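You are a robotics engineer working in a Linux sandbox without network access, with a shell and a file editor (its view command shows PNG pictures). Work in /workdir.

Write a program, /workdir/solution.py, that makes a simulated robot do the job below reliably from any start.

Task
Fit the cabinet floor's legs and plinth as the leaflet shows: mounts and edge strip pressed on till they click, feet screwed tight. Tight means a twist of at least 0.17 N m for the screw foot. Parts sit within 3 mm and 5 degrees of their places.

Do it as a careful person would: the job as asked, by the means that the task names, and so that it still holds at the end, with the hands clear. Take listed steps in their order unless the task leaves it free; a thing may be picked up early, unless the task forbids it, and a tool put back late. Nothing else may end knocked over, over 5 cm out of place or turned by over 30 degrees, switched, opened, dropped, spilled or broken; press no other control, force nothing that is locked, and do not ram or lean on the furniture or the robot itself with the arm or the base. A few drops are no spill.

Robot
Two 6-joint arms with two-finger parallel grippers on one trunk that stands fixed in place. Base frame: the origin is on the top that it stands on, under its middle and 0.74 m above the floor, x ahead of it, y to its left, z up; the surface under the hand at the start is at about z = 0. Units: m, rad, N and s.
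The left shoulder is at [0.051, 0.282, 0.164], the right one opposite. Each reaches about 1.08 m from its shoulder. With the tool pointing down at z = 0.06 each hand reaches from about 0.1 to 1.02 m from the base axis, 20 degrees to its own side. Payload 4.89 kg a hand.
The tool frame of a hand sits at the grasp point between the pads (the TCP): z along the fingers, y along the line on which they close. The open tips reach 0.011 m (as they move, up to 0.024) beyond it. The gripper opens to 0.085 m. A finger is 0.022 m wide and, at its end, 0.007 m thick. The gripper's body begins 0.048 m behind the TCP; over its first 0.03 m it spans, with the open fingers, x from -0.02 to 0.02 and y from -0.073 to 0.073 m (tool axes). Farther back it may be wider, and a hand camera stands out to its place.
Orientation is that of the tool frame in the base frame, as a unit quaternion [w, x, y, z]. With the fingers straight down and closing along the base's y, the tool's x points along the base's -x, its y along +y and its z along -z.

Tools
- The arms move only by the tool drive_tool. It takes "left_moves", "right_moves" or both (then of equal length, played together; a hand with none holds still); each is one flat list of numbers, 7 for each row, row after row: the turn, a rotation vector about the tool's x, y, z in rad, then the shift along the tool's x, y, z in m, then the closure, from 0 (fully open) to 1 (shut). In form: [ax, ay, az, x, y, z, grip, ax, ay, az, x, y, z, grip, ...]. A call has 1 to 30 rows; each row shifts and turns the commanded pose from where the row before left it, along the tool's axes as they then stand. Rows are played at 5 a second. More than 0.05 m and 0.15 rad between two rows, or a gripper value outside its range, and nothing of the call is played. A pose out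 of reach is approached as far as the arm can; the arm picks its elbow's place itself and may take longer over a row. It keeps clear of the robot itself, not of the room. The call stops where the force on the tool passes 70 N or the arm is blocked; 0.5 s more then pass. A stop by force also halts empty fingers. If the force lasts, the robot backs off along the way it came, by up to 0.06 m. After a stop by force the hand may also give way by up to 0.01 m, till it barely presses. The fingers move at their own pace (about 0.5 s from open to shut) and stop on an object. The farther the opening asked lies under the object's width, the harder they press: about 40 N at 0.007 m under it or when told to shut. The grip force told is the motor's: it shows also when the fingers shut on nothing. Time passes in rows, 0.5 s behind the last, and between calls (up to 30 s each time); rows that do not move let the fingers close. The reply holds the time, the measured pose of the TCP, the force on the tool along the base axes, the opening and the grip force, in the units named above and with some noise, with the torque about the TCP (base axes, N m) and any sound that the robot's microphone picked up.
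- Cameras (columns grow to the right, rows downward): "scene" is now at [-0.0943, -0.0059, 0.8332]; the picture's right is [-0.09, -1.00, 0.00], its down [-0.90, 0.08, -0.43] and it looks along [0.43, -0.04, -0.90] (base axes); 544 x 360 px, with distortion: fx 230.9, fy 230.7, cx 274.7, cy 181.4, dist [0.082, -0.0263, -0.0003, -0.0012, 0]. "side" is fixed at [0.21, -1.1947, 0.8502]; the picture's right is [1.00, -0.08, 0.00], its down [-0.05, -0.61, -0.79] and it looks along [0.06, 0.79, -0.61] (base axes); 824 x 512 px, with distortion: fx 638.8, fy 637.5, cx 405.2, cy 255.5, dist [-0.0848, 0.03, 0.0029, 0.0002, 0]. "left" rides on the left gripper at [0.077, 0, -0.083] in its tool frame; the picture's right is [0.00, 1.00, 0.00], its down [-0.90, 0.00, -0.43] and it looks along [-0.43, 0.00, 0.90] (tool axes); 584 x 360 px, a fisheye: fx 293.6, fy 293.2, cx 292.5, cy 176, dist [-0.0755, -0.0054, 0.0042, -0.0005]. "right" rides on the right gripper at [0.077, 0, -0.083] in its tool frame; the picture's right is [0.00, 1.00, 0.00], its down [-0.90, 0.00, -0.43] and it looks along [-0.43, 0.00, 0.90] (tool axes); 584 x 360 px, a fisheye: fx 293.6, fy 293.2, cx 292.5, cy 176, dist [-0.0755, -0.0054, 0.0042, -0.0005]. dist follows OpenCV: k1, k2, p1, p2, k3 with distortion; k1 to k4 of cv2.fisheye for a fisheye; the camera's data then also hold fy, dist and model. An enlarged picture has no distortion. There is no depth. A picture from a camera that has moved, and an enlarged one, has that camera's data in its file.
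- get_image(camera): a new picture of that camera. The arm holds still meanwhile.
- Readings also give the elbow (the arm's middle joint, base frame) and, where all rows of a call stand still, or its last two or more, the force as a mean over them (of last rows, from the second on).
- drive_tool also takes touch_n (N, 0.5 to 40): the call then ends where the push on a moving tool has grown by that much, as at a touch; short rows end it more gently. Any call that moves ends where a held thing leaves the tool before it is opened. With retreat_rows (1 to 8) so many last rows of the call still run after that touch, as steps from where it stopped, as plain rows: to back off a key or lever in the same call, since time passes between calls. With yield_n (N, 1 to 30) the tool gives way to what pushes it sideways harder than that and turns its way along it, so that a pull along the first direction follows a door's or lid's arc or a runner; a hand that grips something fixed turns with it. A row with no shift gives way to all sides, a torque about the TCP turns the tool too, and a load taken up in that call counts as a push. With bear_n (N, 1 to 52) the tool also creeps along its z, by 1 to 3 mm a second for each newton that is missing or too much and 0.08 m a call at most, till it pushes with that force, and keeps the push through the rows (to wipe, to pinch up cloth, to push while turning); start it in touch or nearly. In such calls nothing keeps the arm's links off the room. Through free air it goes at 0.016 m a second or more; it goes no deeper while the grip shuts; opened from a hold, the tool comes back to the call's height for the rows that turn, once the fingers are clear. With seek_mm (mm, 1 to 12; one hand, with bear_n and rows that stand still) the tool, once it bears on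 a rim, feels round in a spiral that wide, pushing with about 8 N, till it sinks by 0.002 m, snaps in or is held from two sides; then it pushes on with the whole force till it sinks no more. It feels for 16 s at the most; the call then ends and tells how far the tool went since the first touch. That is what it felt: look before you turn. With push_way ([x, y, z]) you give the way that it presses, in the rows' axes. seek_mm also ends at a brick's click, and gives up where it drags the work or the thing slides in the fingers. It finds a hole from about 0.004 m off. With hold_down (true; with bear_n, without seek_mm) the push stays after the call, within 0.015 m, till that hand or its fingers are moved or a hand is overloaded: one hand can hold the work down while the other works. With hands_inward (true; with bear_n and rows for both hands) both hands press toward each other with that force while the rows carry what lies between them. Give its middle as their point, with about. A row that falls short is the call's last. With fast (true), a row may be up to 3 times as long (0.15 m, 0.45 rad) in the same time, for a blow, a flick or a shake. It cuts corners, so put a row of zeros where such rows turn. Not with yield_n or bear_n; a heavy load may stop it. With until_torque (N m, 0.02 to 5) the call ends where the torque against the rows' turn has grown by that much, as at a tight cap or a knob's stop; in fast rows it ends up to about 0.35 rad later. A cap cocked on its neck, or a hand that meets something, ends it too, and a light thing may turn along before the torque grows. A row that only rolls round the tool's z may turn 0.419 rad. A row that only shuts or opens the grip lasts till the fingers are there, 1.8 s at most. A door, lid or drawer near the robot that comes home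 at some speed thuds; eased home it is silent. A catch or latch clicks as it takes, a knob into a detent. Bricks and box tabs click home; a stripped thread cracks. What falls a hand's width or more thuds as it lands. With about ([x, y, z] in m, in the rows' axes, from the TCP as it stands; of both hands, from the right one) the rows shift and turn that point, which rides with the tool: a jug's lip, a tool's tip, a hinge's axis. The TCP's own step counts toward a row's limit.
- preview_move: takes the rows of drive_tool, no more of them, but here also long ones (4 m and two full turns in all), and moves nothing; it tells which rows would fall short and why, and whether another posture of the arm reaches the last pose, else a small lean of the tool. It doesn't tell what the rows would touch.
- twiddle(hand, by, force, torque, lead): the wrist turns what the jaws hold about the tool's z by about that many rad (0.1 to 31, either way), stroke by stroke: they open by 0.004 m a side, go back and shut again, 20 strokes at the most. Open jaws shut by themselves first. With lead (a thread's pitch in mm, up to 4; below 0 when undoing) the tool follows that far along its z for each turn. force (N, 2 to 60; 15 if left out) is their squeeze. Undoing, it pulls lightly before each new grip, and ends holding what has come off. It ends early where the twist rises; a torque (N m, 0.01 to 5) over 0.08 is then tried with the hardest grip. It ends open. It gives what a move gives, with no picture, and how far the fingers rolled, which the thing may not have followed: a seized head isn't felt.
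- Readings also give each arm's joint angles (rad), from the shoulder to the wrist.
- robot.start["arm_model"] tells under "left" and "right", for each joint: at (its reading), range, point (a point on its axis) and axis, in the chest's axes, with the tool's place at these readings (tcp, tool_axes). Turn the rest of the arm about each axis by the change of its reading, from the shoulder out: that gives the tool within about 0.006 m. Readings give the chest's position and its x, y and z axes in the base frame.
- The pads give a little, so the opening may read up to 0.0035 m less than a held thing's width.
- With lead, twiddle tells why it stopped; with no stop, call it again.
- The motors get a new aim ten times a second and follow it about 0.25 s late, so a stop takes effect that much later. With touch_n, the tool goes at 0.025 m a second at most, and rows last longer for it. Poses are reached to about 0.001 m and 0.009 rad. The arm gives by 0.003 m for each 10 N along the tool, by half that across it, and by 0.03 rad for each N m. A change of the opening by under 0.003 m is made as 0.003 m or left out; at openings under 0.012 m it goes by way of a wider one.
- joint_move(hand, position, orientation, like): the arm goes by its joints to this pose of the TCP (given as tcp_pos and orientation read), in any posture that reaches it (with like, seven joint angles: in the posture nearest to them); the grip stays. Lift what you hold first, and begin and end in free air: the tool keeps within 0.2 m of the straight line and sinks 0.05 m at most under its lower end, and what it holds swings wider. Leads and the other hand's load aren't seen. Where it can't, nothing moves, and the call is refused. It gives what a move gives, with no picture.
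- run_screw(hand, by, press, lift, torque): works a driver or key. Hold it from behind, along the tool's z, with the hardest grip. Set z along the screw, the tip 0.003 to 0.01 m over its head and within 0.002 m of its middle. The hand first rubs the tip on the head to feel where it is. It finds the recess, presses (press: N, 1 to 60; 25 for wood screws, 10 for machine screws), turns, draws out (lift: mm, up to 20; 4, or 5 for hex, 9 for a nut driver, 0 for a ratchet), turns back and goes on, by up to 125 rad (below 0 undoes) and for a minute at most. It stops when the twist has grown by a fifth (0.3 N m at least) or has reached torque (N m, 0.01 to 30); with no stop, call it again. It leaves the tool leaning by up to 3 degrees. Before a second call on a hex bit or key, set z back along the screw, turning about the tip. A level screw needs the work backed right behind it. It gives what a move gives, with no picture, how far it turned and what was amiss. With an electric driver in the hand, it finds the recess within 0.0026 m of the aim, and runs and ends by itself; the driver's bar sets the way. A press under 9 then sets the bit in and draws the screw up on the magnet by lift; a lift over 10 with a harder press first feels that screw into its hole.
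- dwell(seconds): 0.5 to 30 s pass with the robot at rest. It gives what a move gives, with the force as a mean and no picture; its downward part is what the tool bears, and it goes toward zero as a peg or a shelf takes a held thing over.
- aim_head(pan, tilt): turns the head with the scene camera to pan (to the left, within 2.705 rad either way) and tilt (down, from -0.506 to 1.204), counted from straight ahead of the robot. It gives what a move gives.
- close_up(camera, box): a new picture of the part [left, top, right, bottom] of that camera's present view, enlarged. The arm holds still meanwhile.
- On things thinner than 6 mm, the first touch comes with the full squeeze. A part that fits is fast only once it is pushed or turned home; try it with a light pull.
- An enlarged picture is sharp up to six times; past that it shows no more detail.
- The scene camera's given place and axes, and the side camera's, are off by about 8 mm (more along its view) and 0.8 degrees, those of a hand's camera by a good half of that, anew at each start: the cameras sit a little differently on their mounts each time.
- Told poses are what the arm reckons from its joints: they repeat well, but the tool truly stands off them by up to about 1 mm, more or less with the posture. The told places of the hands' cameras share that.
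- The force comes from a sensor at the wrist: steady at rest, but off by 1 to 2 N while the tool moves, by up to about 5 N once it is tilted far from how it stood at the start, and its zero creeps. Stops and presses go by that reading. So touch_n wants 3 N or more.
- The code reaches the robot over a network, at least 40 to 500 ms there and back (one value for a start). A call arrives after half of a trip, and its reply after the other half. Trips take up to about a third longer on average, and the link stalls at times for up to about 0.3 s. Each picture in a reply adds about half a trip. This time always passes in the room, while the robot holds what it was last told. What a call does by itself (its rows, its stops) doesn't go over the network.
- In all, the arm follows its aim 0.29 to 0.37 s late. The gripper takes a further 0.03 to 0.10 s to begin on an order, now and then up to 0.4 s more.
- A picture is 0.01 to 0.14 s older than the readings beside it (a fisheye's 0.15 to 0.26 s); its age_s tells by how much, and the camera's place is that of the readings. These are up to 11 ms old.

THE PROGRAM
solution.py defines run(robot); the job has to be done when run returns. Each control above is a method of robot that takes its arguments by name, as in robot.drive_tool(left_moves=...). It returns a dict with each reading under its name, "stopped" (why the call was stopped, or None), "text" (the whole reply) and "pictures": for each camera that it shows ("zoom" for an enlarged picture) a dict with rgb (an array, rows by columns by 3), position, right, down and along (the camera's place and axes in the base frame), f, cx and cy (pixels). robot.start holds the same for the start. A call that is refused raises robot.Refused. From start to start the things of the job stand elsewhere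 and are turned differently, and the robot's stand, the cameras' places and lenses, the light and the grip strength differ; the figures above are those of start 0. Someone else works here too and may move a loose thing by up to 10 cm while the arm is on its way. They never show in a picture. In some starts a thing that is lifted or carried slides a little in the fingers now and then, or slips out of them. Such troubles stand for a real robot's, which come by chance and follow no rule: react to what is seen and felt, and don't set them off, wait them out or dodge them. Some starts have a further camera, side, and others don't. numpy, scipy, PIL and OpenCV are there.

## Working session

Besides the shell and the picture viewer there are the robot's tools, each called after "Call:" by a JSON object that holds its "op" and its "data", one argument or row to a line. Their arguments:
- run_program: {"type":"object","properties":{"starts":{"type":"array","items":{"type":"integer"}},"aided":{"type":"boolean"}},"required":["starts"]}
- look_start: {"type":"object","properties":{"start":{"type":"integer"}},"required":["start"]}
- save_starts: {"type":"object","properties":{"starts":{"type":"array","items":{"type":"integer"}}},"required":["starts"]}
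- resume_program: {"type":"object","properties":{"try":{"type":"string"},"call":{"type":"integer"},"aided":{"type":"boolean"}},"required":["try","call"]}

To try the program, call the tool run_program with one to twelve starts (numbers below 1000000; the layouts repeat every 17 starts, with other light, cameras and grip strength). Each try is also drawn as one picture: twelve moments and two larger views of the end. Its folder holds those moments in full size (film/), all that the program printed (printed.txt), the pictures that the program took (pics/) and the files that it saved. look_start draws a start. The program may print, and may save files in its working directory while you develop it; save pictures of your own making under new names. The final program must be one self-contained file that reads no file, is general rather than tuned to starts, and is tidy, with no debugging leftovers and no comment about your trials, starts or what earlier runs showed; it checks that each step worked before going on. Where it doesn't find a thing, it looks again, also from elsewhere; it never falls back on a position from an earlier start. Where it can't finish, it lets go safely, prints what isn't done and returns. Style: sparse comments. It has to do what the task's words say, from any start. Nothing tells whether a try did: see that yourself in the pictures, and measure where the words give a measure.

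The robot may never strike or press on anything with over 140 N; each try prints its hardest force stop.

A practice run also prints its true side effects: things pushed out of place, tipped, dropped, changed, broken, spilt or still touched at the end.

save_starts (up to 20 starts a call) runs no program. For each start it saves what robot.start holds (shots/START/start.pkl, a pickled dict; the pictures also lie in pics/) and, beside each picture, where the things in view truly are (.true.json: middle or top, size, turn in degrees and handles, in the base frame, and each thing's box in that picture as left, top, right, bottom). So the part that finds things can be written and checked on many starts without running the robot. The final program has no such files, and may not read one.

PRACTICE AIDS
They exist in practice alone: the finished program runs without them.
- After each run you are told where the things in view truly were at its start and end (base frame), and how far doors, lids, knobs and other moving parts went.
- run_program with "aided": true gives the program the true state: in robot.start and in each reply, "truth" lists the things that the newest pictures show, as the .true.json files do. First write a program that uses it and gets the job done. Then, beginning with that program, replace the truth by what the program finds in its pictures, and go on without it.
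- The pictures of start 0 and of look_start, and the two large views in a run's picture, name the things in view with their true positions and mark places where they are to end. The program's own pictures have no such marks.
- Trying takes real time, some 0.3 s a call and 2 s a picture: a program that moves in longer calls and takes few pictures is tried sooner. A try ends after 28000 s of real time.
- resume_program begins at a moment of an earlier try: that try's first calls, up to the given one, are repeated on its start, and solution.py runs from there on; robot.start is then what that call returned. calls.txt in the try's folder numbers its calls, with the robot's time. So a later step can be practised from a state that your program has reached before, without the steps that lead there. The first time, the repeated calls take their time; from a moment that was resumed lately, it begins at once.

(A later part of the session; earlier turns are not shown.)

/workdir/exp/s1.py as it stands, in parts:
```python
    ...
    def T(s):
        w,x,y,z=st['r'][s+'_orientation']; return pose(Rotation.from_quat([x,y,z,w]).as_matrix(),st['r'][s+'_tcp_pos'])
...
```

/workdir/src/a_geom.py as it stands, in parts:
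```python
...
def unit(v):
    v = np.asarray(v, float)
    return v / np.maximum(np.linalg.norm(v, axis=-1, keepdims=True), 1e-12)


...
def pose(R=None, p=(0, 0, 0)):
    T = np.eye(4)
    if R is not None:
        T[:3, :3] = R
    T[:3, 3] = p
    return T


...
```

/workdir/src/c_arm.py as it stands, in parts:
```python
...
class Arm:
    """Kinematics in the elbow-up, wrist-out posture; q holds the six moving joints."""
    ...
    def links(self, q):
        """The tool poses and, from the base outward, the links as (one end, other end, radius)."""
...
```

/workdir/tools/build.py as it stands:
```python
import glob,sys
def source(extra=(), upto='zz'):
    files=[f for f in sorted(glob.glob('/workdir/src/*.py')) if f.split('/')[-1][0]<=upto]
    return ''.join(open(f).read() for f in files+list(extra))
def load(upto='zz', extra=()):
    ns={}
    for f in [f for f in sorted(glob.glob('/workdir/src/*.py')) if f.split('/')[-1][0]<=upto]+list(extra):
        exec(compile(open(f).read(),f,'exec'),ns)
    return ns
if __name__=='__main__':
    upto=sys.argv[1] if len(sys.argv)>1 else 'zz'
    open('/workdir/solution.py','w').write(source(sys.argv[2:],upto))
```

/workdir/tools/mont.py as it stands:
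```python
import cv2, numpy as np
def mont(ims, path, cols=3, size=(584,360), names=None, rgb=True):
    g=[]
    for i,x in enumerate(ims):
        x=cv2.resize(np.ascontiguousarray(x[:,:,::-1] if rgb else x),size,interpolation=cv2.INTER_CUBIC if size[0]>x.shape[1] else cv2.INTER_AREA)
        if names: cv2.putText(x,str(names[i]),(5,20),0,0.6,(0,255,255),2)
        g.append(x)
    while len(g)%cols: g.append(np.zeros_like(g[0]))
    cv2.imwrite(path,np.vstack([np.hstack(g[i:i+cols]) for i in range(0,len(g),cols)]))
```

View /workdir/v/a.png

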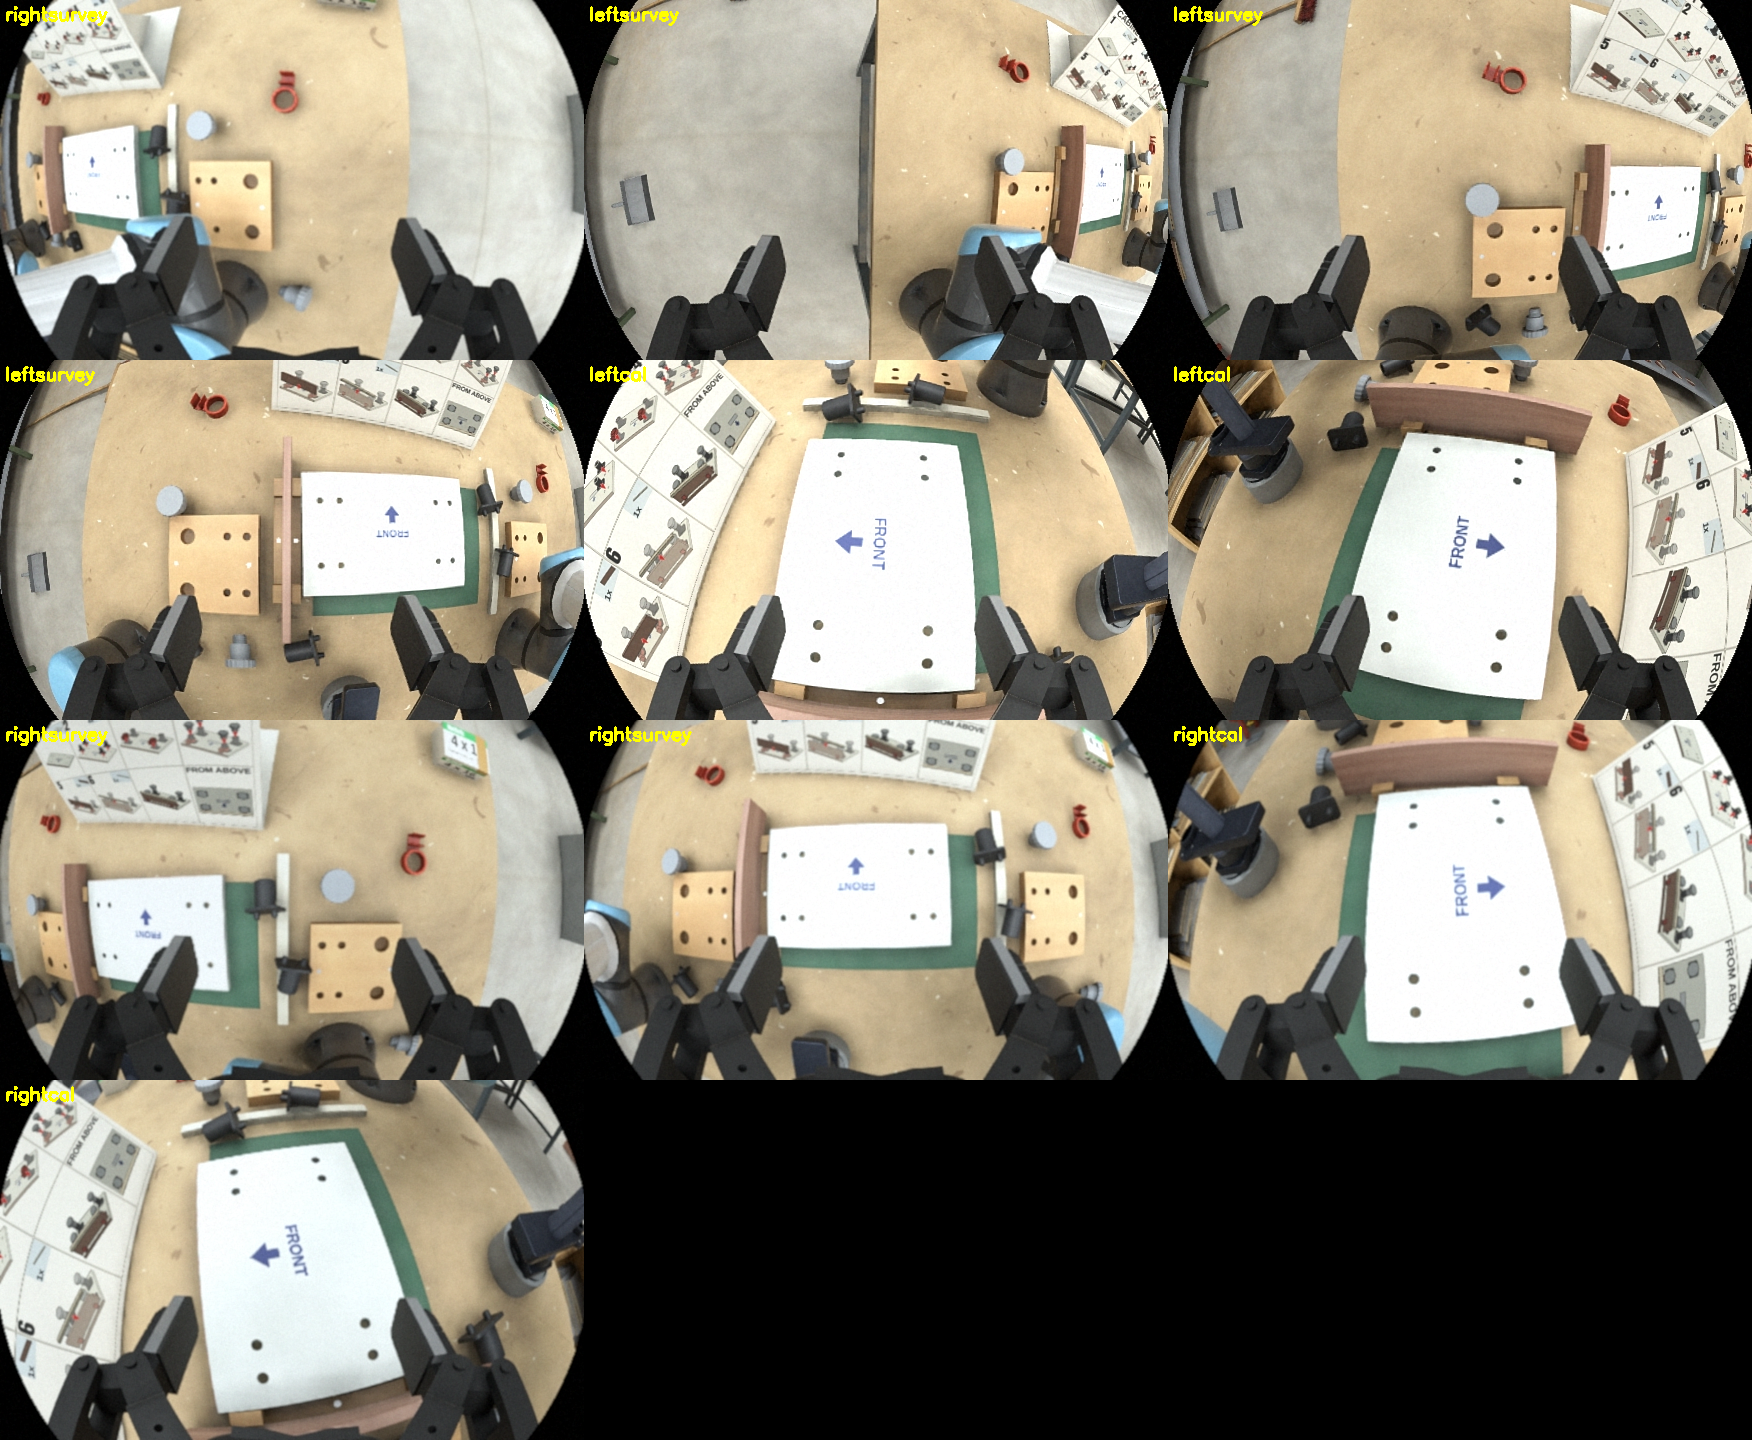

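Call:
{"op": "run_program", "data": {
  "starts": [18,19,20,21,22,24,25,27,28,29,30,31],
  "aided": true
}}

```text
start 18: the program ran to its end; ended at 82 s after 30 calls; force stops 0; side effects: none; picture: runs/016_start18/film.png
truly, at the start (base frame, m): cabinet floor panel middle [0.228, -0.171, 0.012], turned -13.0 degrees; plinth clip middle [0.479, 0.163, 0.015], turned 53.0 degrees; plinth clip middle [0.513, -0.504, 0.015], turned -83.0 degrees; plinth board middle [0.34, 0.06, 0.047], turned 0.0 degrees; leg mount middle [0.344, 0.301, 0.02], turned 1.0 degrees; screw foot middle [0.108, 0.225, 0.028], turned 17.0 degrees; leg mount middle [0.298, -0.362, 0.02], turned 89.0 degrees; screw foot middle [0.192, -0.579, 0.028], turned 51.0 degrees; leg mount middle [0.444, 0.28, 0.02], turned -171.0 degrees; screw foot middle [0.196, 0.158, 0.028], turned 142.0 degrees; leg mount middle [0.195, -0.359, 0.02], turned -73.0 degrees; screw foot middle [0.343, -0.594, 0.028], turned 52.0 degrees; plinth edge strip middle [0.488, -0.268, 0.008], turned -92.0 degrees; leaflet middle [0.633, -0.103, 0.133], turned -89.0 degrees; taped screw carton middle [0.71, -0.7, 0.03], turned -98.0 degrees
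truly, at the end (base frame, m): cabinet floor panel middle [0.228, -0.171, 0.012], turned -13.0 degrees; plinth clip middle [0.479, 0.163, 0.015], turned 53.0 degrees; plinth clip middle [0.513, -0.504, 0.015], turned -83.0 degrees; plinth board middle [0.34, 0.06, 0.047], turned 0.0 degrees; leg mount middle [0.344, 0.301, 0.02], turned 1.0 degrees; screw foot middle [0.108, 0.225, 0.028], turned 17.0 degrees; leg mount middle [0.298, -0.362, 0.02], turned 89.0 degrees; screw foot middle [0.192, -0.579, 0.028], turned 51.0 degrees; leg mount middle [0.444, 0.28, 0.02], turned -171.0 degrees; screw foot middle [0.196, 0.158, 0.028], turned 142.0 degrees; leg mount middle [0.195, -0.359, 0.02], turned -73.0 degrees; screw foot middle [0.343, -0.594, 0.028], turned 52.0 degrees; plinth edge strip middle [0.488, -0.268, 0.008], turned -92.0 degrees
{'left': array([-1.39829213, -0.57979761,  1.86445956,  1.20625054,  1.20622902,
        1.76929783]), 'right': array([-1.39829213, -0.57979761,  1.86445956,  1.20625054,  1.20622902,
        1.76929783])}
no cal view left 2
left len 9 err 0.016292133007860476 
right len 2 err 0.16426089140517525 time: 66.2
left_tcp_pos: [0.319, 0.6037, 0.3973]
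left_orientation: [0.071, 0.983, 0.017, 0.169]
left_force: [0.9, 1.1, -0.6]
left_torque: [-0.17, 0.06, -0.05]
left_finger_gap: 0.0853
left_grip_force: 
time 82.3

start 19: the program ran to its end; ended at 87 s after 30 calls; force stops 0; side effects: pl plinth is still touched; picture: runs/016_start19/film.png
truly, at the start (base frame, m): cabinet floor panel middle [0.199, 0.16, 0.012], turned -84.0 degrees; plinth clip middle [0.546, 0.557, 0.015], turned 31.0 degrees; plinth clip middle [0.51, -0.227, 0.015], turned 22.0 degrees; plinth board middle [0.34, 0.36, 0.047], turned 0.0 degrees; leg mount middle [0.387, 0.245, 0.023], turned -96.0 degrees; screw foot middle [0.403, 0.472, 0.028], turned 117.0 degrees; leg mount middle [0.145, -0.176, 0.02], turned -82.0 degrees; screw foot middle [0.229, -0.292, 0.028], turned -164.0 degrees; leg mount middle [0.174, 0.549, 0.02], turned 49.0 degrees; screw foot middle [0.472, 0.297, 0.028], turned 107.0 degrees; leg mount middle [0.438, 0.102, 0.023], turned -3.0 degrees; screw foot middle [0.34, -0.335, 0.028], turned -26.0 degrees; plinth edge strip middle [0.351, -0.07, 0.008], turned -2.0 degrees; leaflet middle [0.629, 0.091, 0.133], turned -93.0 degrees
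truly, at the end (base frame, m): cabinet floor panel middle [0.199, 0.16, 0.012], turned -84.0 degrees; plinth clip middle [0.546, 0.557, 0.015], turned 31.0 degrees; plinth clip middle [0.51, -0.227, 0.015], turned 22.0 degrees; plinth board middle [0.349, 0.366, 0.047], turned 0.0 degrees; leg mount middle [0.387, 0.245, 0.023], turned -96.0 degrees; screw foot middle [0.403, 0.472, 0.028], turned 117.0 degrees; leg mount middle [0.145, -0.176, 0.02], turned -82.0 degrees; screw foot middle [0.229, -0.292, 0.028], turned -164.0 degrees; leg mount middle [0.174, 0.549, 0.02], turned 49.0 degrees; screw foot middle [0.472, 0.297, 0.028], turned 107.0 degrees; leg mount middle [0.438, 0.102, 0.023], turned -3.0 degrees; screw foot middle [0.34, -0.335, 0.028], turned -26.0 degrees; plinth edge strip middle [0.351, -0.07, 0.008], turned -2.0 degrees
{'left': array([-1.39896268, -0.58039345,  1.86408674,  1.20502678,  1.20628163,
        1.76858233]), 'right': array([-1.39924418, -0.57954389,  1.86373504,  1.20541757,  1.20630376,
        1.76828197])}
STOP stopped in row 13 (left hand): the arm was blocked; the commanded pose is now the measured one
left len 2 err 1.1615823331327528 time: 5.2
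left_tcp_pos: [0.3807, 0.5491, 0.3886]
left_orientation: [-0.006, -0.69, 0.718, -0.091]
left_force: [-0.2, -0.1, 0.2]
left_torque: [0.02, -0.03, 0.0]
left_finger_gap: 0.0853
left_grip_force:
no cal view right 2
STOP stopped in row 20 (left hand): the arm was blocked (upper arm on something outside); the commanded pose is now the measured one
right len 9 err 0.5732441771266786 time: 46.3
left_tcp_pos: [0.381, 0.5487, 0.3885]
left_orientation: [-0.006, -0.688, 0.72, -0.09]
left_force: [-0.4, -0.2, 1.3]
left_torque: [0.07, -0.02, 0.02]
left_finger_gap: 0.0853
left_grip_force:
left len 2 err 0.09963537507652309 time: 70.6
left_tcp_pos: [0.2498, 0.2824, 0.2212]
left_orientation: [-0.345, -0.423, 0.806, -0.228]
left_force: [-0.9, -0.9, -1.1]
left_torque: [0.03, -0.02, 0.01]
left_finger_gap: 0.0853
left_grip_fo
STOP stopped in row 30 (left hand): the arm was blocked (upper arm on something outside); the commanded pose is now the measured one
STOP stopped in row 2 (left hand): the arm was blocked (upper arm on something outside); the commanded pose is now the measured one
left len 2 err 0.4109626793740513 time: 87.1
left_tcp_pos: [0.3629, 0.5301, 0.365]
left_orientation: [0.124, 0.925, -0.345, 0.097]
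left_force: [-0.6, 0.1, 0.6]
left_torque: [0.03, -0.07, 0.02]
left_finger_gap: 0.0853
left_grip_force: 
time 87.1

start 20: the program ran to its end; ended at 78 s after 26 calls; force stops 0; side effects: none; picture: runs/016_start20/film.png
truly, at the start (base frame, m): cabinet floor panel middle [0.33, -0.15, 0.012], turned -90.0 degrees; plinth clip middle [0.301, 0.325, 0.015], turned -139.0 degrees; plinth clip middle [0.465, -0.544, 0.015], turned 109.0 degrees; plinth board middle [0.34, 0.06, 0.047], turned 0.0 degrees; leg mount middle [0.51, 0.216, 0.02], turned 164.0 degrees; screw foot middle [0.158, 0.271, 0.028], turned 123.0 degrees; leg mount middle [0.204, -0.391, 0.02], turned 107.0 degrees; screw foot middle [0.192, -0.505, 0.028], turned 116.0 degrees; leg mount middle [0.172, 0.176, 0.02], turned 108.0 degrees; screw foot middle [0.421, 0.327, 0.028], turned 90.0 degrees; leg mount middle [0.504, -0.414, 0.02], turned 149.0 degrees; screw foot middle [0.31, -0.657, 0.028], turned 92.0 degrees; plinth edge strip middle [0.34, -0.359, 0.008], turned 0.0 degrees; leaflet middle [0.63, -0.078, 0.133], turned -93.0 degrees
truly, at the end (base frame, m): cabinet floor panel middle [0.33, -0.15, 0.012], turned -90.0 degrees; plinth clip middle [0.301, 0.325, 0.015], turned -139.0 degrees; plinth clip middle [0.465, -0.544, 0.015], turned 109.0 degrees; plinth board middle [0.34, 0.06, 0.047], turned 0.0 degrees; leg mount middle [0.51, 0.216, 0.02], turned 164.0 degrees; screw foot middle [0.158, 0.271, 0.028], turned 123.0 degrees; leg mount middle [0.204, -0.391, 0.02], turned 107.0 degrees; screw foot middle [0.192, -0.505, 0.028], turned 116.0 degrees; leg mount middle [0.172, 0.176, 0.02], turned 108.0 degrees; screw foot middle [0.421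, 0.327, 0.028], turned 90.0 degrees; leg mount middle [0.504, -0.414, 0.02], turned 149.0 degrees; screw foot middle [0.31, -0.657, 0.028], turned 92.0 degrees; plinth edge strip middle [0.34, -0.359, 0.008], turned 0.0 degrees
{'left': array([-1.39903314, -0.58018109,  1.86399888,  1.20512449,  1.20628716,
        1.76850716]), 'right': array([-1.39917388, -0.57975631,  1.86382304,  1.20531988,  1.20629823,
        1.76835698])}
no cal view left 1
no cal view left 2
left len 8 err 0.0025071557329012784 
no cal view right 1
right len 9 err 0.00817388424295995 
time 78.0

start 21: the program ran to its end; ended at 76 s after 26 calls; force stops 0; side effects: none; picture: runs/016_start21/film.png
truly, at the start (base frame, m): cabinet floor panel middle [0.283, -0.095, 0.012], turned 176.0 degrees; plinth clip middle [0.353, 0.32, 0.015], turned 179.0 degrees; plinth clip middle [0.538, -0.479, 0.015], turned -8.0 degrees; plinth board middle [0.34, 0.06, 0.047], turned 0.0 degrees; leg mount middle [0.489, 0.206, 0.02], turned -104.0 degrees; screw foot middle [0.106, 0.146, 0.028], turned -12.0 degrees; leg mount middle [0.405, -0.342, 0.027], turned -82.0 degrees; screw foot middle [0.135, -0.27, 0.028], turned -79.0 degrees; leg mount middle [0.181, 0.134, 0.02], turned 89.0 degrees; screw foot middle [0.19, 0.318, 0.028], turned 68.0 degrees; leg mount middle [0.18, -0.546, 0.02], turned -177.0 degrees; screw foot middle [0.447, -0.624, 0.028], turned -65.0 degrees; plinth edge strip middle [0.32, -0.358, 0.008], turned -9.0 degrees; taped screw carton middle [0.71, -0.7, 0.03], turned -98.0 degrees; leaflet middle [0.625, -0.174, 0.133], turned -85.0 degrees
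truly, at the end (base frame, m): cabinet floor panel middle [0.283, -0.095, 0.012], turned 176.0 degrees; plinth clip middle [0.353, 0.32, 0.015], turned 179.0 degrees; plinth clip middle [0.538, -0.479, 0.015], turned -8.0 degrees; plinth board middle [0.34, 0.06, 0.047], turned 0.0 degrees; leg mount middle [0.489, 0.206, 0.02], turned -104.0 degrees; screw foot middle [0.106, 0.146, 0.028], turned -12.0 degrees; leg mount middle [0.405, -0.342, 0.027], turned -82.0 degrees; screw foot middle [0.135, -0.27, 0.028], turned -79.0 degrees; leg mount middle [0.181, 0.134, 0.02], turned 89.0 degrees; screw foot middle [0.19, 0.318, 0.028], turned 68.0 degrees; leg mount middle [0.18, -0.546, 0.02], turned -177.0 degrees; screw foot middle [0.447, -0.624, 0.028], turned -65.0 degrees; plinth edge strip middle [0.32, -0.358, 0.008], turned -9.0 degrees
{'left': array([-1.39848596, -0.58045069,  1.86415658,  1.20522073,  1.20624421,
        1.76909101]), 'right': array([-1.39890907, -0.57917666,  1.86362884,  1.20580607,  1.20627741,
        1.76863953])}
no cal view left 1
no cal view left 2
no cal view right 1
right len 9 err 0.003909071071522163 
time 75.8

start 22: the program ran to its end; ended at 93 s after 29 calls; force stops 0; side effects: none; picture: runs/016_start22/film.png
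truly, at the start (base frame, m): cabinet floor panel middle [0.33, 0.05, 0.012], turned -90.0 degrees; plinth clip middle [0.514, 0.324, 0.015], turned -71.0 degrees; plinth clip middle [0.119, -0.241, 0.015], turned -26.0 degrees; plinth board middle [0.34, 0.26, 0.047], turned 0.0 degrees; leg mount middle [0.173, 0.315, 0.02], turned -17.0 degrees; screw foot middle [0.179, 0.501, 0.028], turned -106.0 degrees; leg mount middle [0.47, -0.216, 0.02], turned 149.0 degrees; screw foot middle [0.255, -0.325, 0.036], turned -90.0 degrees; leg mount middle [0.43, 0.443, 0.02], turned 128.0 degrees; screw foot middle [0.137, 0.131, 0.028], turned 163.0 degrees; leg mount middle [0.071, -0.111, 0.02], turned -34.0 degrees; screw foot middle [0.432, -0.387, 0.028], turned 64.0 degrees; plinth edge strip middle [0.261, -0.147, 0.008], turned -5.0 degrees; leaflet middle [0.628, 0.012, 0.133], turned -92.0 degrees
truly, at the end (base frame, m): cabinet floor panel middle [0.33, 0.05, 0.012], turned -90.0 degrees; plinth clip middle [0.514, 0.324, 0.015], turned -71.0 degrees; plinth clip middle [0.119, -0.241, 0.015], turned -26.0 degrees; plinth board middle [0.34, 0.26, 0.047], turned 0.0 degrees; leg mount middle [0.173, 0.315, 0.02], turned -17.0 degrees; screw foot middle [0.179, 0.501, 0.028], turned -106.0 degrees; leg mount middle [0.47, -0.216, 0.02], turned 149.0 degrees; screw foot middle [0.255, -0.325, 0.036], turned -90.0 degrees; leg mount middle [0.43, 0.443, 0.02], turned 128.0 degrees; screw foot middle [0.137, 0.131, 0.028], turned 163.0 degrees; leg mount middle [0.071, -0.111, 0.02], turned -34.0 degrees; screw foot middle [0.432, -0.387, 0.028], turned 64.0 degrees; plinth edge strip middle [0.261, -0.147, 0.008], turned -5.0 degrees
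{'left': array([-1.39822144, -0.57987103,  1.86396278,  1.20570723,  1.20622348,
        1.76937326]), 'right': array([-1.39836277, -0.57944645,  1.8637868 ,  1.20590206,  1.20623455,
        1.76922246])}
no cal view right 1
right len 8 err 0.010158591314816945 
right len 9 err 0.011637232193955072 
no cal view left 1
left len 9 err 0.010221443649463424 
time 92.5

start 24: the program ran to its end; ended at 75 s after 26 calls; force stops 0; side effects: none; picture: runs/016_start24/film.png
truly, at the start (base frame, m): cabinet floor panel middle [0.31, -0.11, 0.012], turned -170.0 degrees; plinth clip middle [0.545, 0.216, 0.015], turned 54.0 degrees; plinth clip middle [0.622, -0.477, 0.015], turned -73.0 degrees; plinth board middle [0.34, 0.06, 0.047], turned 0.0 degrees; leg mount middle [0.173, 0.253, 0.02], turned -129.0 degrees; screw foot middle [0.091, 0.105, 0.028], turned 98.0 degrees; leg mount middle [0.445, -0.578, 0.02], turned -4.0 degrees; screw foot middle [0.288, -0.288, 0.031], turned 1.0 degrees; leg mount middle [0.414, 0.138, 0.02], turned -144.0 degrees; screw foot middle [0.294, 0.341, 0.028], turned -86.0 degrees; leg mount middle [0.218, -0.387, 0.027], turned -53.0 degrees; screw foot middle [0.366, -0.595, 0.028], turned 65.0 degrees; plinth edge strip middle [0.34, -0.36, 0.008], turned 0.0 degrees; leaflet middle [0.634, -0.212, 0.133], turned -93.0 degrees
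truly, at the end (base frame, m): cabinet floor panel middle [0.31, -0.11, 0.012], turned -170.0 degrees; plinth clip middle [0.545, 0.216, 0.015], turned 54.0 degrees; plinth clip middle [0.622, -0.477, 0.015], turned -73.0 degrees; plinth board middle [0.34, 0.06, 0.047], turned 0.0 degrees; leg mount middle [0.173, 0.253, 0.02], turned -129.0 degrees; screw foot middle [0.091, 0.105, 0.028], turned 98.0 degrees; leg mount middle [0.445, -0.578, 0.02], turned -4.0 degrees; screw foot middle [0.288, -0.288, 0.031], turned 1.0 degrees; leg mount middle [0.414, 0.138, 0.02], turned -144.0 degrees; screw foot middle [0.294, 0.341, 0.028], turned -86.0 degrees; leg mount middle [0.218, -0.387, 0.027], turned -53.0 degrees; screw foot middle [0.366, -0.595, 0.028], turned 65.0 degrees; plinth edge strip middle [0.34, -0.36, 0.008], turned 0.0 degrees
{'left': array([-1.39829213, -0.57979761,  1.86445956,  1.20625054,  1.20622902,
        1.76929783]), 'right': array([-1.39829213, -0.57979761,  1.86445956,  1.20625054,  1.20622902,
        1.76929783])}
no cal view left 1
no cal view left 2
no cal view right 1
right len 2 err 0.02968062161225349 time: 66.6
left_tcp_pos: [0.3201, 0.603, 0.3985]
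left_orientation: [0.07, 0.983, 0.017, 0.17]
left_force: [-0.1, -0.7, 0.0]
left_torque: [0.08, -0.02, 0.02]
left_finger_gap: 0.0851
left_grip_force: 0.
right len 7 err 0.01529782953196257 
time 75.2

start 25: the program ran to its end; ended at 92 s after 29 calls; force stops 0; side effects: none; picture: runs/016_start25/film.png
truly, at the start (base frame, m): cabinet floor panel middle [0.33, -0.05, 0.012], turned -90.0 degrees; plinth clip middle [0.556, 0.286, 0.015], turned 89.0 degrees; plinth clip middle [0.575, -0.311, 0.015], turned -8.0 degrees; plinth board middle [0.34, 0.16, 0.047], turned 0.0 degrees; leg mount middle [0.308, 0.404, 0.02], turned -12.0 degrees; screw foot middle [0.185, 0.275, 0.028], turned -55.0 degrees; leg mount middle [0.4, -0.286, 0.029], turned 179.0 degrees; screw foot middle [0.034, -0.262, 0.028], turned -156.0 degrees; leg mount middle [0.167, 0.011, 0.02], turned -121.0 degrees; screw foot middle [0.4, 0.383, 0.028], turned 3.0 degrees; leg mount middle [0.228, -0.261, 0.031], turned -173.0 degrees; screw foot middle [0.166, -0.527, 0.028], turned 21.0 degrees; plinth edge strip middle [0.34, -0.26, 0.008], turned 0.0 degrees; leaflet middle [0.655, -0.027, 0.133], turned -92.0 degrees; taped screw carton middle [0.71, -0.6, 0.03], turned -98.0 degrees
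truly, at the end (base frame, m): cabinet floor panel middle [0.33, -0.05, 0.012], turned -90.0 degrees; plinth clip middle [0.556, 0.286, 0.015], turned 89.0 degrees; plinth clip middle [0.575, -0.311, 0.015], turned -8.0 degrees; plinth board middle [0.34, 0.16, 0.047], turned 0.0 degrees; leg mount middle [0.308, 0.404, 0.02], turned -12.0 degrees; screw foot middle [0.185, 0.275, 0.028], turned -55.0 degrees; leg mount middle [0.4, -0.286, 0.029], turned 179.0 degrees; screw foot middle [0.034, -0.262, 0.028], turned -156.0 degrees; leg mount middle [0.167, 0.011, 0.02], turned -121.0 degrees; screw foot middle [0.4, 0.383, 0.028], turned 3.0 degrees; leg mount middle [0.228, -0.261, 0.031], turned -173.0 degrees; screw foot middle [0.166, -0.527, 0.028], turned 21.0 degrees; plinth edge strip middle [0.34, -0.26, 0.008], turned 0.0 degrees
{'left': array([-1.39876825, -0.57980963,  1.86468203,  1.20627986,  1.20626635,
        1.76878979]), 'right': array([-1.39862722, -0.5802345 ,  1.86485798,  1.20608459,  1.20625528,
        1.76894028])}
no cal view left 1
left len 9 err 0.013231747914730363 
no cal view right 1
right len 9 err 0.0032552849692810693 
time 92.3

start 27: the program ran to its end; ended at 76 s after 26 calls; force stops 0; side effects: none; picture: runs/016_start27/film.png
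truly, at the start (base frame, m): cabinet floor panel middle [0.349, -0.161, 0.012], turned 100.0 degrees; plinth clip middle [0.489, 0.134, 0.015], turned 62.0 degrees; plinth clip middle [0.414, -0.456, 0.015], turned 173.0 degrees; plinth board middle [0.34, 0.06, 0.047], turned 0.0 degrees; leg mount middle [0.182, -0.133, 0.02], turned 99.0 degrees; screw foot middle [0.104, 0.086, 0.028], turned -134.0 degrees; leg mount middle [0.527, -0.458, 0.02], turned 119.0 degrees; screw foot middle [0.424, -0.598, 0.028], turned -77.0 degrees; leg mount middle [0.272, 0.295, 0.02], turned 61.0 degrees; screw foot middle [0.625, 0.13, 0.028], turned 17.0 degrees; leg mount middle [0.184, -0.248, 0.02], turned 25.0 degrees; screw foot middle [0.152, -0.567, 0.028], turned -78.0 degrees; plinth edge strip middle [0.357, -0.374, 0.008], turned -6.0 degrees; leaflet middle [0.655, -0.186, 0.133], turned -91.0 degrees; taped screw carton middle [0.71, -0.7, 0.03], turned -98.0 degrees
truly, at the end (base frame, m): cabinet floor panel middle [0.349, -0.161, 0.012], turned 100.0 degrees; plinth clip middle [0.489, 0.134, 0.015], turned 62.0 degrees; plinth clip middle [0.414, -0.456, 0.015], turned 173.0 degrees; plinth board middle [0.34, 0.06, 0.047], turned 0.0 degrees; leg mount middle [0.182, -0.133, 0.02], turned 99.0 degrees; screw foot middle [0.104, 0.086, 0.028], turned -134.0 degrees; leg mount middle [0.527, -0.458, 0.02], turned 119.0 degrees; screw foot middle [0.424, -0.598, 0.028], turned -77.0 degrees; leg mount middle [0.272, 0.295, 0.02], turned 61.0 degrees; screw foot middle [0.625, 0.13, 0.028], turned 17.0 degrees; leg mount middle [0.184, -0.248, 0.02], turned 25.0 degrees; screw foot middle [0.152, -0.567, 0.028], turned -78.0 degrees; plinth edge strip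 middle [0.357, -0.374, 0.008], turned -6.0 degrees
{'left': array([-1.3981507 , -0.5801528 ,  1.8643431 ,  1.20583269,  1.20621794,
        1.76944875]), 'right': array([-1.39843335, -0.57930353,  1.86399112,  1.20622246,  1.20624008,
        1.76914715])}
no cal view left 1
no cal view left 2
no cal view right 1
time 75.5

start 28: the program ran to its end; ended at 90 s after 29 calls; force stops 0; side effects: none; picture: runs/016_start28/film.png
truly, at the start (base frame, m): cabinet floor panel middle [0.296, 0.013, 0.012], turned 9.0 degrees; plinth clip middle [0.552, 0.356, 0.015], turned -49.0 degrees; plinth clip middle [0.498, -0.316, 0.015], turned 163.0 degrees; plinth board middle [0.34, 0.26, 0.047], turned 0.0 degrees; leg mount middle [0.276, 0.289, 0.045], turned 0.0 degrees; screw foot middle [0.201, 0.425, 0.028], turned 116.0 degrees; leg mount middle [0.243, -0.428, 0.02], turned 56.0 degrees; screw foot middle [0.355, -0.394, 0.028], turned -62.0 degrees; leg mount middle [0.309, 0.538, 0.02], turned 170.0 degrees; screw foot middle [0.402, 0.475, 0.028], turned 61.0 degrees; leg mount middle [0.17, -0.338, 0.02], turned -17.0 degrees; screw foot middle [0.556, -0.22, 0.028], turned 167.0 degrees; plinth edge strip middle [0.225, -0.15, 0.008], turned 3.0 degrees; leaflet middle [0.649, 0.053, 0.133], turned -97.0 degrees
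truly, at the end (base frame, m): cabinet floor panel middle [0.296, 0.013, 0.012], turned 9.0 degrees; plinth clip middle [0.552, 0.356, 0.015], turned -49.0 degrees; plinth clip middle [0.498, -0.316, 0.015], turned 163.0 degrees; plinth board middle [0.34, 0.26, 0.047], turned 0.0 degrees; leg mount middle [0.276, 0.289, 0.045], turned 0.0 degrees; screw foot middle [0.201, 0.425, 0.028], turned 116.0 degrees; leg mount middle [0.243, -0.428, 0.02], turned 56.0 degrees; screw foot middle [0.355, -0.394, 0.028], turned -62.0 degrees; leg mount middle [0.309, 0.538, 0.02], turned 170.0 degrees; screw foot middle [0.402, 0.475, 0.028], turned 61.0 degrees; leg mount middle [0.17, -0.338, 0.02], turned -17.0 degrees; screw foot middle [0.556, -0.22, 0.028], turned 167.0 degrees; plinth edge strip middle [0.225, -0.15, 0.008], turned 3.0 degrees
{'left': array([-1.39829213, -0.57986696,  1.86475188,  1.2064735 ,  1.20622902,
        1.76929783]), 'right': array([-1.39829213, -0.57986696,  1.86475188,  1.2064735 ,  1.20622902,
        1.76929783])}
no cal view right 1
right len 9 err 0.004526496639289945 
no cal view left 1
left len 9 err 0.015707866992139552 
time 90.2

start 29: the program ran to its end; ended at 79 s after 26 calls; force stops 0; side effects: pl plinth is still touched; picture: runs/016_start29/film.png
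truly, at the start (base frame, m): cabinet floor panel middle [0.33, 0.15, 0.012], turned -90.0 degrees; plinth clip middle [0.511, 0.425, 0.015], turned -34.0 degrees; plinth clip middle [0.047, -0.116, 0.015], turned 84.0 degrees; plinth board middle [0.34, 0.36, 0.047], turned 0.0 degrees; leg mount middle [0.255, 0.44, 0.044], turned -90.0 degrees; screw foot middle [0.146, 0.522, 0.028], turned -165.0 degrees; leg mount middle [0.469, -0.246, 0.02], turned -100.0 degrees; screw foot middle [0.34, -0.299, 0.028], turned 30.0 degrees; leg mount middle [0.147, 0.176, 0.02], turned -23.0 degrees; screw foot middle [0.406, 0.524, 0.028], turned -165.0 degrees; leg mount middle [0.437, -0.183, 0.02], turned -37.0 degrees; screw foot middle [0.345, -0.225, 0.036], turned -90.0 degrees; plinth edge strip middle [0.327, -0.058, 0.008], turned 0.0 degrees; leaflet middle [0.622, 0.08, 0.133], turned -92.0 degrees
truly, at the end (base frame, m): cabinet floor panel middle [0.33, 0.15, 0.012], turned -90.0 degrees; plinth clip middle [0.511, 0.425, 0.015], turned -34.0 degrees; plinth clip middle [0.047, -0.116, 0.015], turned 84.0 degrees; plinth board middle [0.351, 0.366, 0.047], turned 0.0 degrees; leg mount middle [0.255, 0.44, 0.044], turned -90.0 degrees; screw foot middle [0.146, 0.522, 0.028], turned -165.0 degrees; leg mount middle [0.469, -0.246, 0.02], turned -100.0 degrees; screw foot middle [0.34, -0.299, 0.028], turned 30.0 degrees; leg mount middle [0.147, 0.176, 0.02], turned -23.0 degrees; screw foot middle [0.406, 0.524, 0.028], turned -165.0 degrees; leg mount middle [0.437, -0.183, 0.02], turned -37.0 degrees; screw foot middle [0.345, -0.225, 0.036], turned -90.0 degrees; plinth edge strip middle [0.327, -0.058, 0.008], turned 0.0 degrees
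{'left': array([-1.39896268, -0.58053256,  1.86467155,  1.20547249,  1.20628163,
        1.76858233]), 'right': array([-1.39924418, -0.57968275,  1.86431981,  1.20586348,  1.20630376,
        1.76828197])}
STOP stopped in row 15 (left hand): the arm was blocked (upper arm on something outside); the commanded pose is now the measured one
left len 2 err 1.037582333132753 time: 5.2
left_tcp_pos: [0.3594, 0.5348, 0.3857]
left_orientation: [0.011, 0.749, -0.654, 0.102]
left_force: [0.1, 0.2, -0.2]
left_torque: [-0.04, 0.01, -0.02]
left_finger_gap: 0.0852
left_grip_force:
no cal view right 1
no cal view right 2
right len 7 err 0.009281973765730589 
no cal view left 1
STOP stopped in row 30 (left hand): the arm was blocked (upper arm on something outside); the commanded pose is now the measured one
STOP stopped in row 3 (left hand): the arm was blocked (upper arm on something outside); the commanded pose is now the measured one
left len 9 err 0.3949626793740513 time: 78.7
left_tcp_pos: [0.3613, 0.5467, 0.3723]
left_orientation: [0.116, 0.928, -0.344, 0.086]
left_force: [-0.3, 0.1, 0.3]
left_torque: [0.01, -0.03, -0.01]
left_finger_gap: 0.0852
left_grip_force
time 78.7

start 30: the program ran to its end; ended at 102 s after 33 calls; force stops 0; side effects: none; picture: runs/016_start30/film.png
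truly, at the start (base frame, m): cabinet floor panel middle [0.261, -0.012, 0.012], turned -180.0 degrees; plinth clip middle [0.546, 0.201, 0.015], turned 95.0 degrees; plinth clip middle [0.476, -0.392, 0.015], turned 45.0 degrees; plinth board middle [0.34, 0.16, 0.047], turned 0.0 degrees; leg mount middle [0.527, 0.293, 0.02], turned 38.0 degrees; screw foot middle [0.187, 0.343, 0.028], turned -138.0 degrees; leg mount middle [0.275, -0.521, 0.02], turned -63.0 degrees; screw foot middle [0.178, -0.48, 0.02], turned -39.0 degrees; leg mount middle [0.423, 0.336, 0.02], turned -12.0 degrees; screw foot middle [0.335, 0.405, 0.02], turned 28.0 degrees; leg mount middle [0.183, -0.302, 0.02], turned 138.0 degrees; screw foot middle [0.105, -0.203, 0.028], turned 88.0 degrees; plinth edge strip middle [0.34, -0.26, 0.008], turned 0.0 degrees; leaflet middle [0.634, -0.12, 0.133], turned -88.0 degrees; taped screw carton middle [0.71, -0.6, 0.03], turned -98.0 degrees
truly, at the end (base frame, m): cabinet floor panel middle [0.261, -0.012, 0.012], turned -180.0 degrees; plinth clip middle [0.546, 0.201, 0.015], turned 95.0 degrees; plinth clip middle [0.476, -0.392, 0.015], turned 45.0 degrees; plinth board middle [0.34, 0.16, 0.047], turned 0.0 degrees; leg mount middle [0.527, 0.293, 0.02], turned 38.0 degrees; screw foot middle [0.187, 0.343, 0.028], turned -138.0 degrees; leg mount middle [0.275, -0.521, 0.02], turned -63.0 degrees; screw foot middle [0.178, -0.48, 0.02], turned -39.0 degrees; leg mount middle [0.423, 0.336, 0.02], turned -12.0 degrees; screw foot middle [0.335, 0.405, 0.02], turned 28.0 degrees; leg mount middle [0.183, -0.302, 0.02], turned 138.0 degrees; screw foot middle [0.105, -0.203, 0.028], turned 88.0 degrees; plinth edge strip middle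 [0.34, -0.26, 0.008], turned 0.0 degrees
{'left': array([-1.39795743, -0.57936081,  1.86406096,  1.20641608,  1.20620282,
        1.76965498]), 'right': array([-1.39781582, -0.57978535,  1.86423701,  1.20622148,  1.20619175,
        1.76980609])}
time 101.9

start 31: the program ran to its end; ended at 90 s after 33 calls; force stops 0; side effects: none; picture: runs/016_start31/film.png
truly, at the start (base frame, m): cabinet floor panel middle [0.247, -0.074, 0.012], turned -28.0 degrees; plinth clip middle [0.511, 0.215, 0.015], turned -133.0 degrees; plinth clip middle [0.245, -0.576, 0.015], turned -118.0 degrees; plinth board middle [0.34, 0.11, 0.047], turned 0.0 degrees; leg mount middle [0.186, 0.153, 0.02], turned 26.0 degrees; screw foot middle [0.117, 0.302, 0.028], turned -81.0 degrees; leg mount middle [0.527, -0.374, 0.02], turned 97.0 degrees; screw foot middle [0.477, -0.462, 0.028], turned 83.0 degrees; leg mount middle [0.345, 0.19, 0.044], turned -90.0 degrees; screw foot middle [0.293, 0.366, 0.028], turned 169.0 degrees; leg mount middle [0.27, -0.284, 0.028], turned -19.0 degrees; screw foot middle [0.419, -0.403, 0.02], turned 83.0 degrees; plinth edge strip middle [0.256, -0.316, 0.008], turned 7.0 degrees; leaflet middle [0.642, -0.11, 0.133], turned -85.0 degrees; taped screw carton middle [0.71, -0.65, 0.03], turned -98.0 degrees
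truly, at the end (base frame, m): cabinet floor panel middle [0.247, -0.074, 0.012], turned -28.0 degrees; plinth clip middle [0.511, 0.215, 0.015], turned -133.0 degrees; plinth clip middle [0.245, -0.576, 0.015], turned -118.0 degrees; plinth board middle [0.34, 0.11, 0.047], turned 0.0 degrees; leg mount middle [0.186, 0.153, 0.02], turned 26.0 degrees; screw foot middle [0.117, 0.302, 0.028], turned -81.0 degrees; leg mount middle [0.527, -0.374, 0.02], turned 97.0 degrees; screw foot middle [0.477, -0.462, 0.028], turned 83.0 degrees; leg mount middle [0.345, 0.19, 0.044], turned -90.0 degrees; screw foot middle [0.293, 0.366, 0.028], turned 169.0 degrees; leg mount middle [0.27, -0.284, 0.028], turned -19.0 degrees; screw foot middle [0.419, -0.403, 0.02], turned 83.0 degrees; plinth edge strip middle [0.256, -0.316, 0.008], turned 7.0 degrees
{'left': array([-1.39822144, -0.57994051,  1.86425518,  1.20593015,  1.20622348,
        1.76937326]), 'right': array([-1.39836277, -0.57951587,  1.86407919,  1.20612503,  1.20623455,
        1.76922246])}
left len 9 err 0.010449830709058805 
left len 8 err 0.013778556350536597 
right len 9 err 0.0053627678060448325 
time 90.1
```

```bash
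cd /workdir; ls runs/016*/*.pkl
```

```text
runs/016_start18/s1.pkl
runs/016_start19/s1.pkl
runs/016_start20/s1.pkl
runs/016_start21/s1.pkl
runs/016_start22/s1.pkl
runs/016_start24/s1.pkl
runs/016_start25/s1.pkl
runs/016_start27/s1.pkl
runs/016_start28/s1.pkl
runs/016_start29/s1.pkl
runs/016_start30/s1.pkl
runs/016_start31/s1.pkl
```

```bash
cd /workdir
ls runs/016_start19/film; python - <<'E'
import pickle,numpy as np
for n in (19,29):
    d=pickle.load(open(f'/workdir/runs/016_start{n}/s1.pkl','rb'))
    for v in d['views'][:3]: print(n,v['side'],v['q']['left'])
E
```

```text
00_0s.png
01_5s.png
02_12s.png
03_22s.png
04_34s.png
05_41s.png
06_46s.png
07_57s.png
08_69s.png
09_78s.png
10_86s.png
11_87s.png
19 left [-0.92  -0.429  1.794  1.325  1.393  0.607]
19 right [-0.918 -0.429  1.794  1.325  1.395  0.606]
19 right [-0.918 -0.429  1.794  1.325  1.395  0.606]
29 left [-0.97  -0.506  1.841  1.29   1.37   0.731]
29 right [-0.969 -0.506  1.843  1.29   1.372  0.73 ]
29 right [-0.969 -0.506  1.843  1.29   1.372  0.73 ]
```

View /workdir/runs/016_start29/film.png

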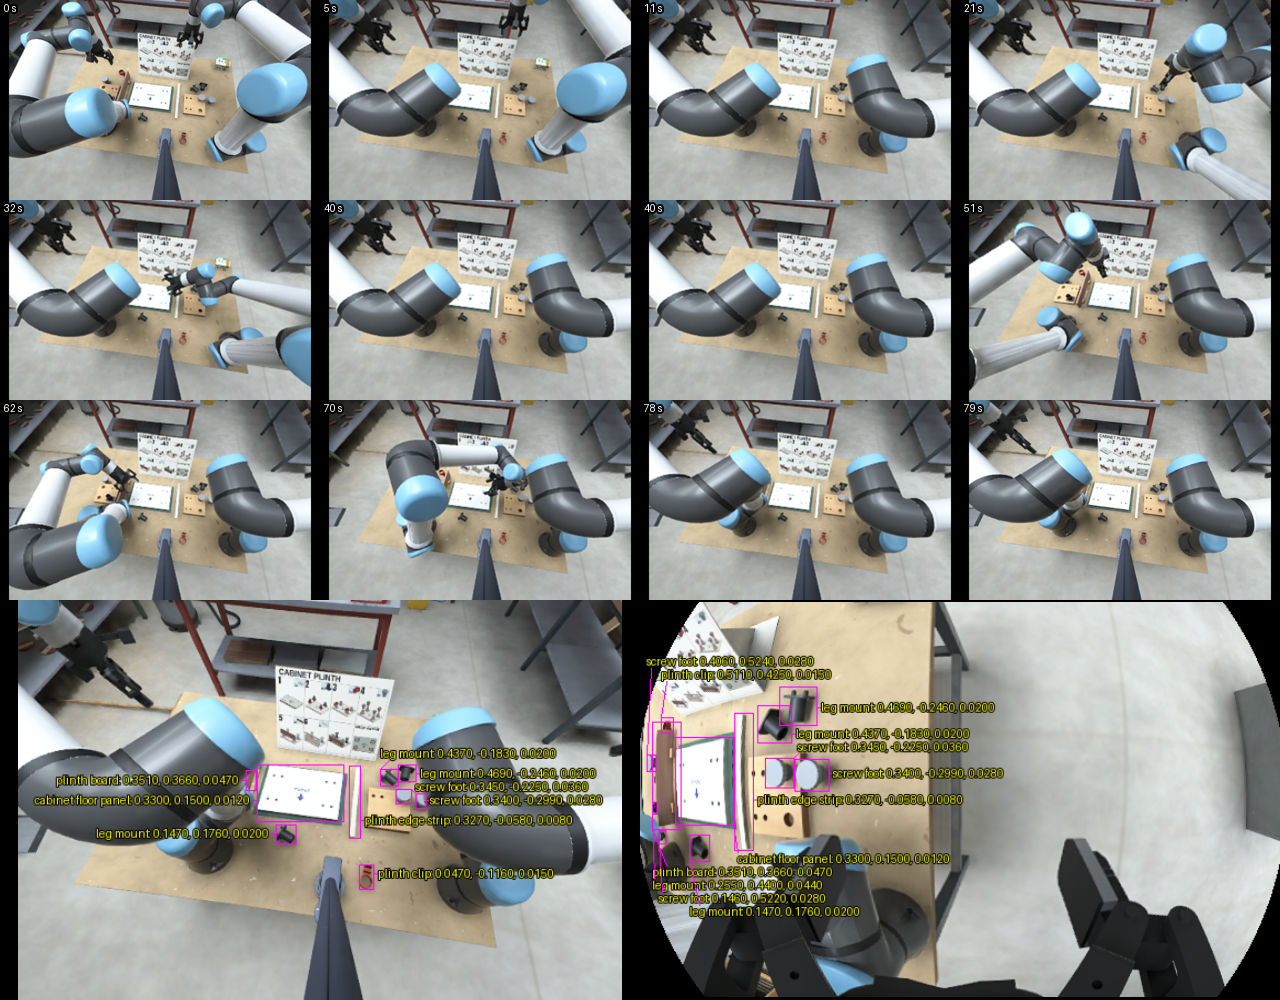

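```bash
cd /workdir; cat > src/d_view.py <<'E'


# ---------------------------------------------------------------- pictures

class View:
    def __init__(self, picture):
        u, _, vt = np.linalg.svd(np.column_stack([picture["right"], picture["down"], picture["along"]]))
        self.T = self.told = pose(u @ vt, picture["position"])
        self.rgb = picture["rgb"]
        self.focal = np.array([picture["f"], picture.get("fy", picture["f"])])
        self.centre = np.array([picture["cx"], picture["cy"]])
        self.bend = picture["dist"] if picture.get("model") == "fisheye" else None

    def project(self, pts):
        c = (pts - self.T[:3, 3]) @ self.T[:3, :3]
        if self.bend is None:
            return c[..., :2] / np.maximum(c[..., 2:], 1e-3) * self.focal + self.centre
        r = np.hypot(c[..., 0], c[..., 1]) + 1e-12
        t = np.minimum(np.arctan2(r, c[..., 2]), 1.6)
        return c[..., :2] * (t * np.polyval([*self.bend[::-1], 1], t * t) / r)[..., None] * self.focal + self.centre
E
python - <<'E'
import sys,pickle,time; sys.path[:0]=['tools']
import build; globals().update(build.load())
from mont import mont
ims=[]
def draw(v,qs,s,k=3):
    im=cv2.resize(v.rgb,None,fx=k,fy=k,interpolation=cv2.INTER_CUBIC)
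    for side,q in qs.items():
        for a,b,r in Arm(side,s).links(q)[1]:
            sph=unit(np.random.default_rng(0).normal(size=(600,3)))*r
            uv=v.project(np.vstack([a+sph,b+sph]))*k+1
            if np.abs(uv).max()<4000: cv2.polylines(im,[cv2.convexHull(uv.astype(np.int32))],True,(255,0,0),1)
    return im
for n in (12,15,13,14):
    s=pickle.load(open(f'shots/{n}/start.pkl','rb')); p=s['pictures']['side']; v=View(p)
    def pr(P,v=v,p=p):
        c=(P-v.T[:3,3])@v.T[:3,:3]; return cv2.projectPoints(c,np.zeros(3),np.zeros(3),np.array([[p['f'],0,p['cx']],[0,p['fy'],p['cy']],[0,0,1]]),p['dist'])[0][:,0]
    v.project=pr
    im=draw(v,{k:np.delete(s[k+'_joint angles'],2) for k in('left','right')},s)
    ims.append(im[:1100,300:2200])
mont(ims,'v/a.png',2,(950,550))
E
```

```text
(no output)
```

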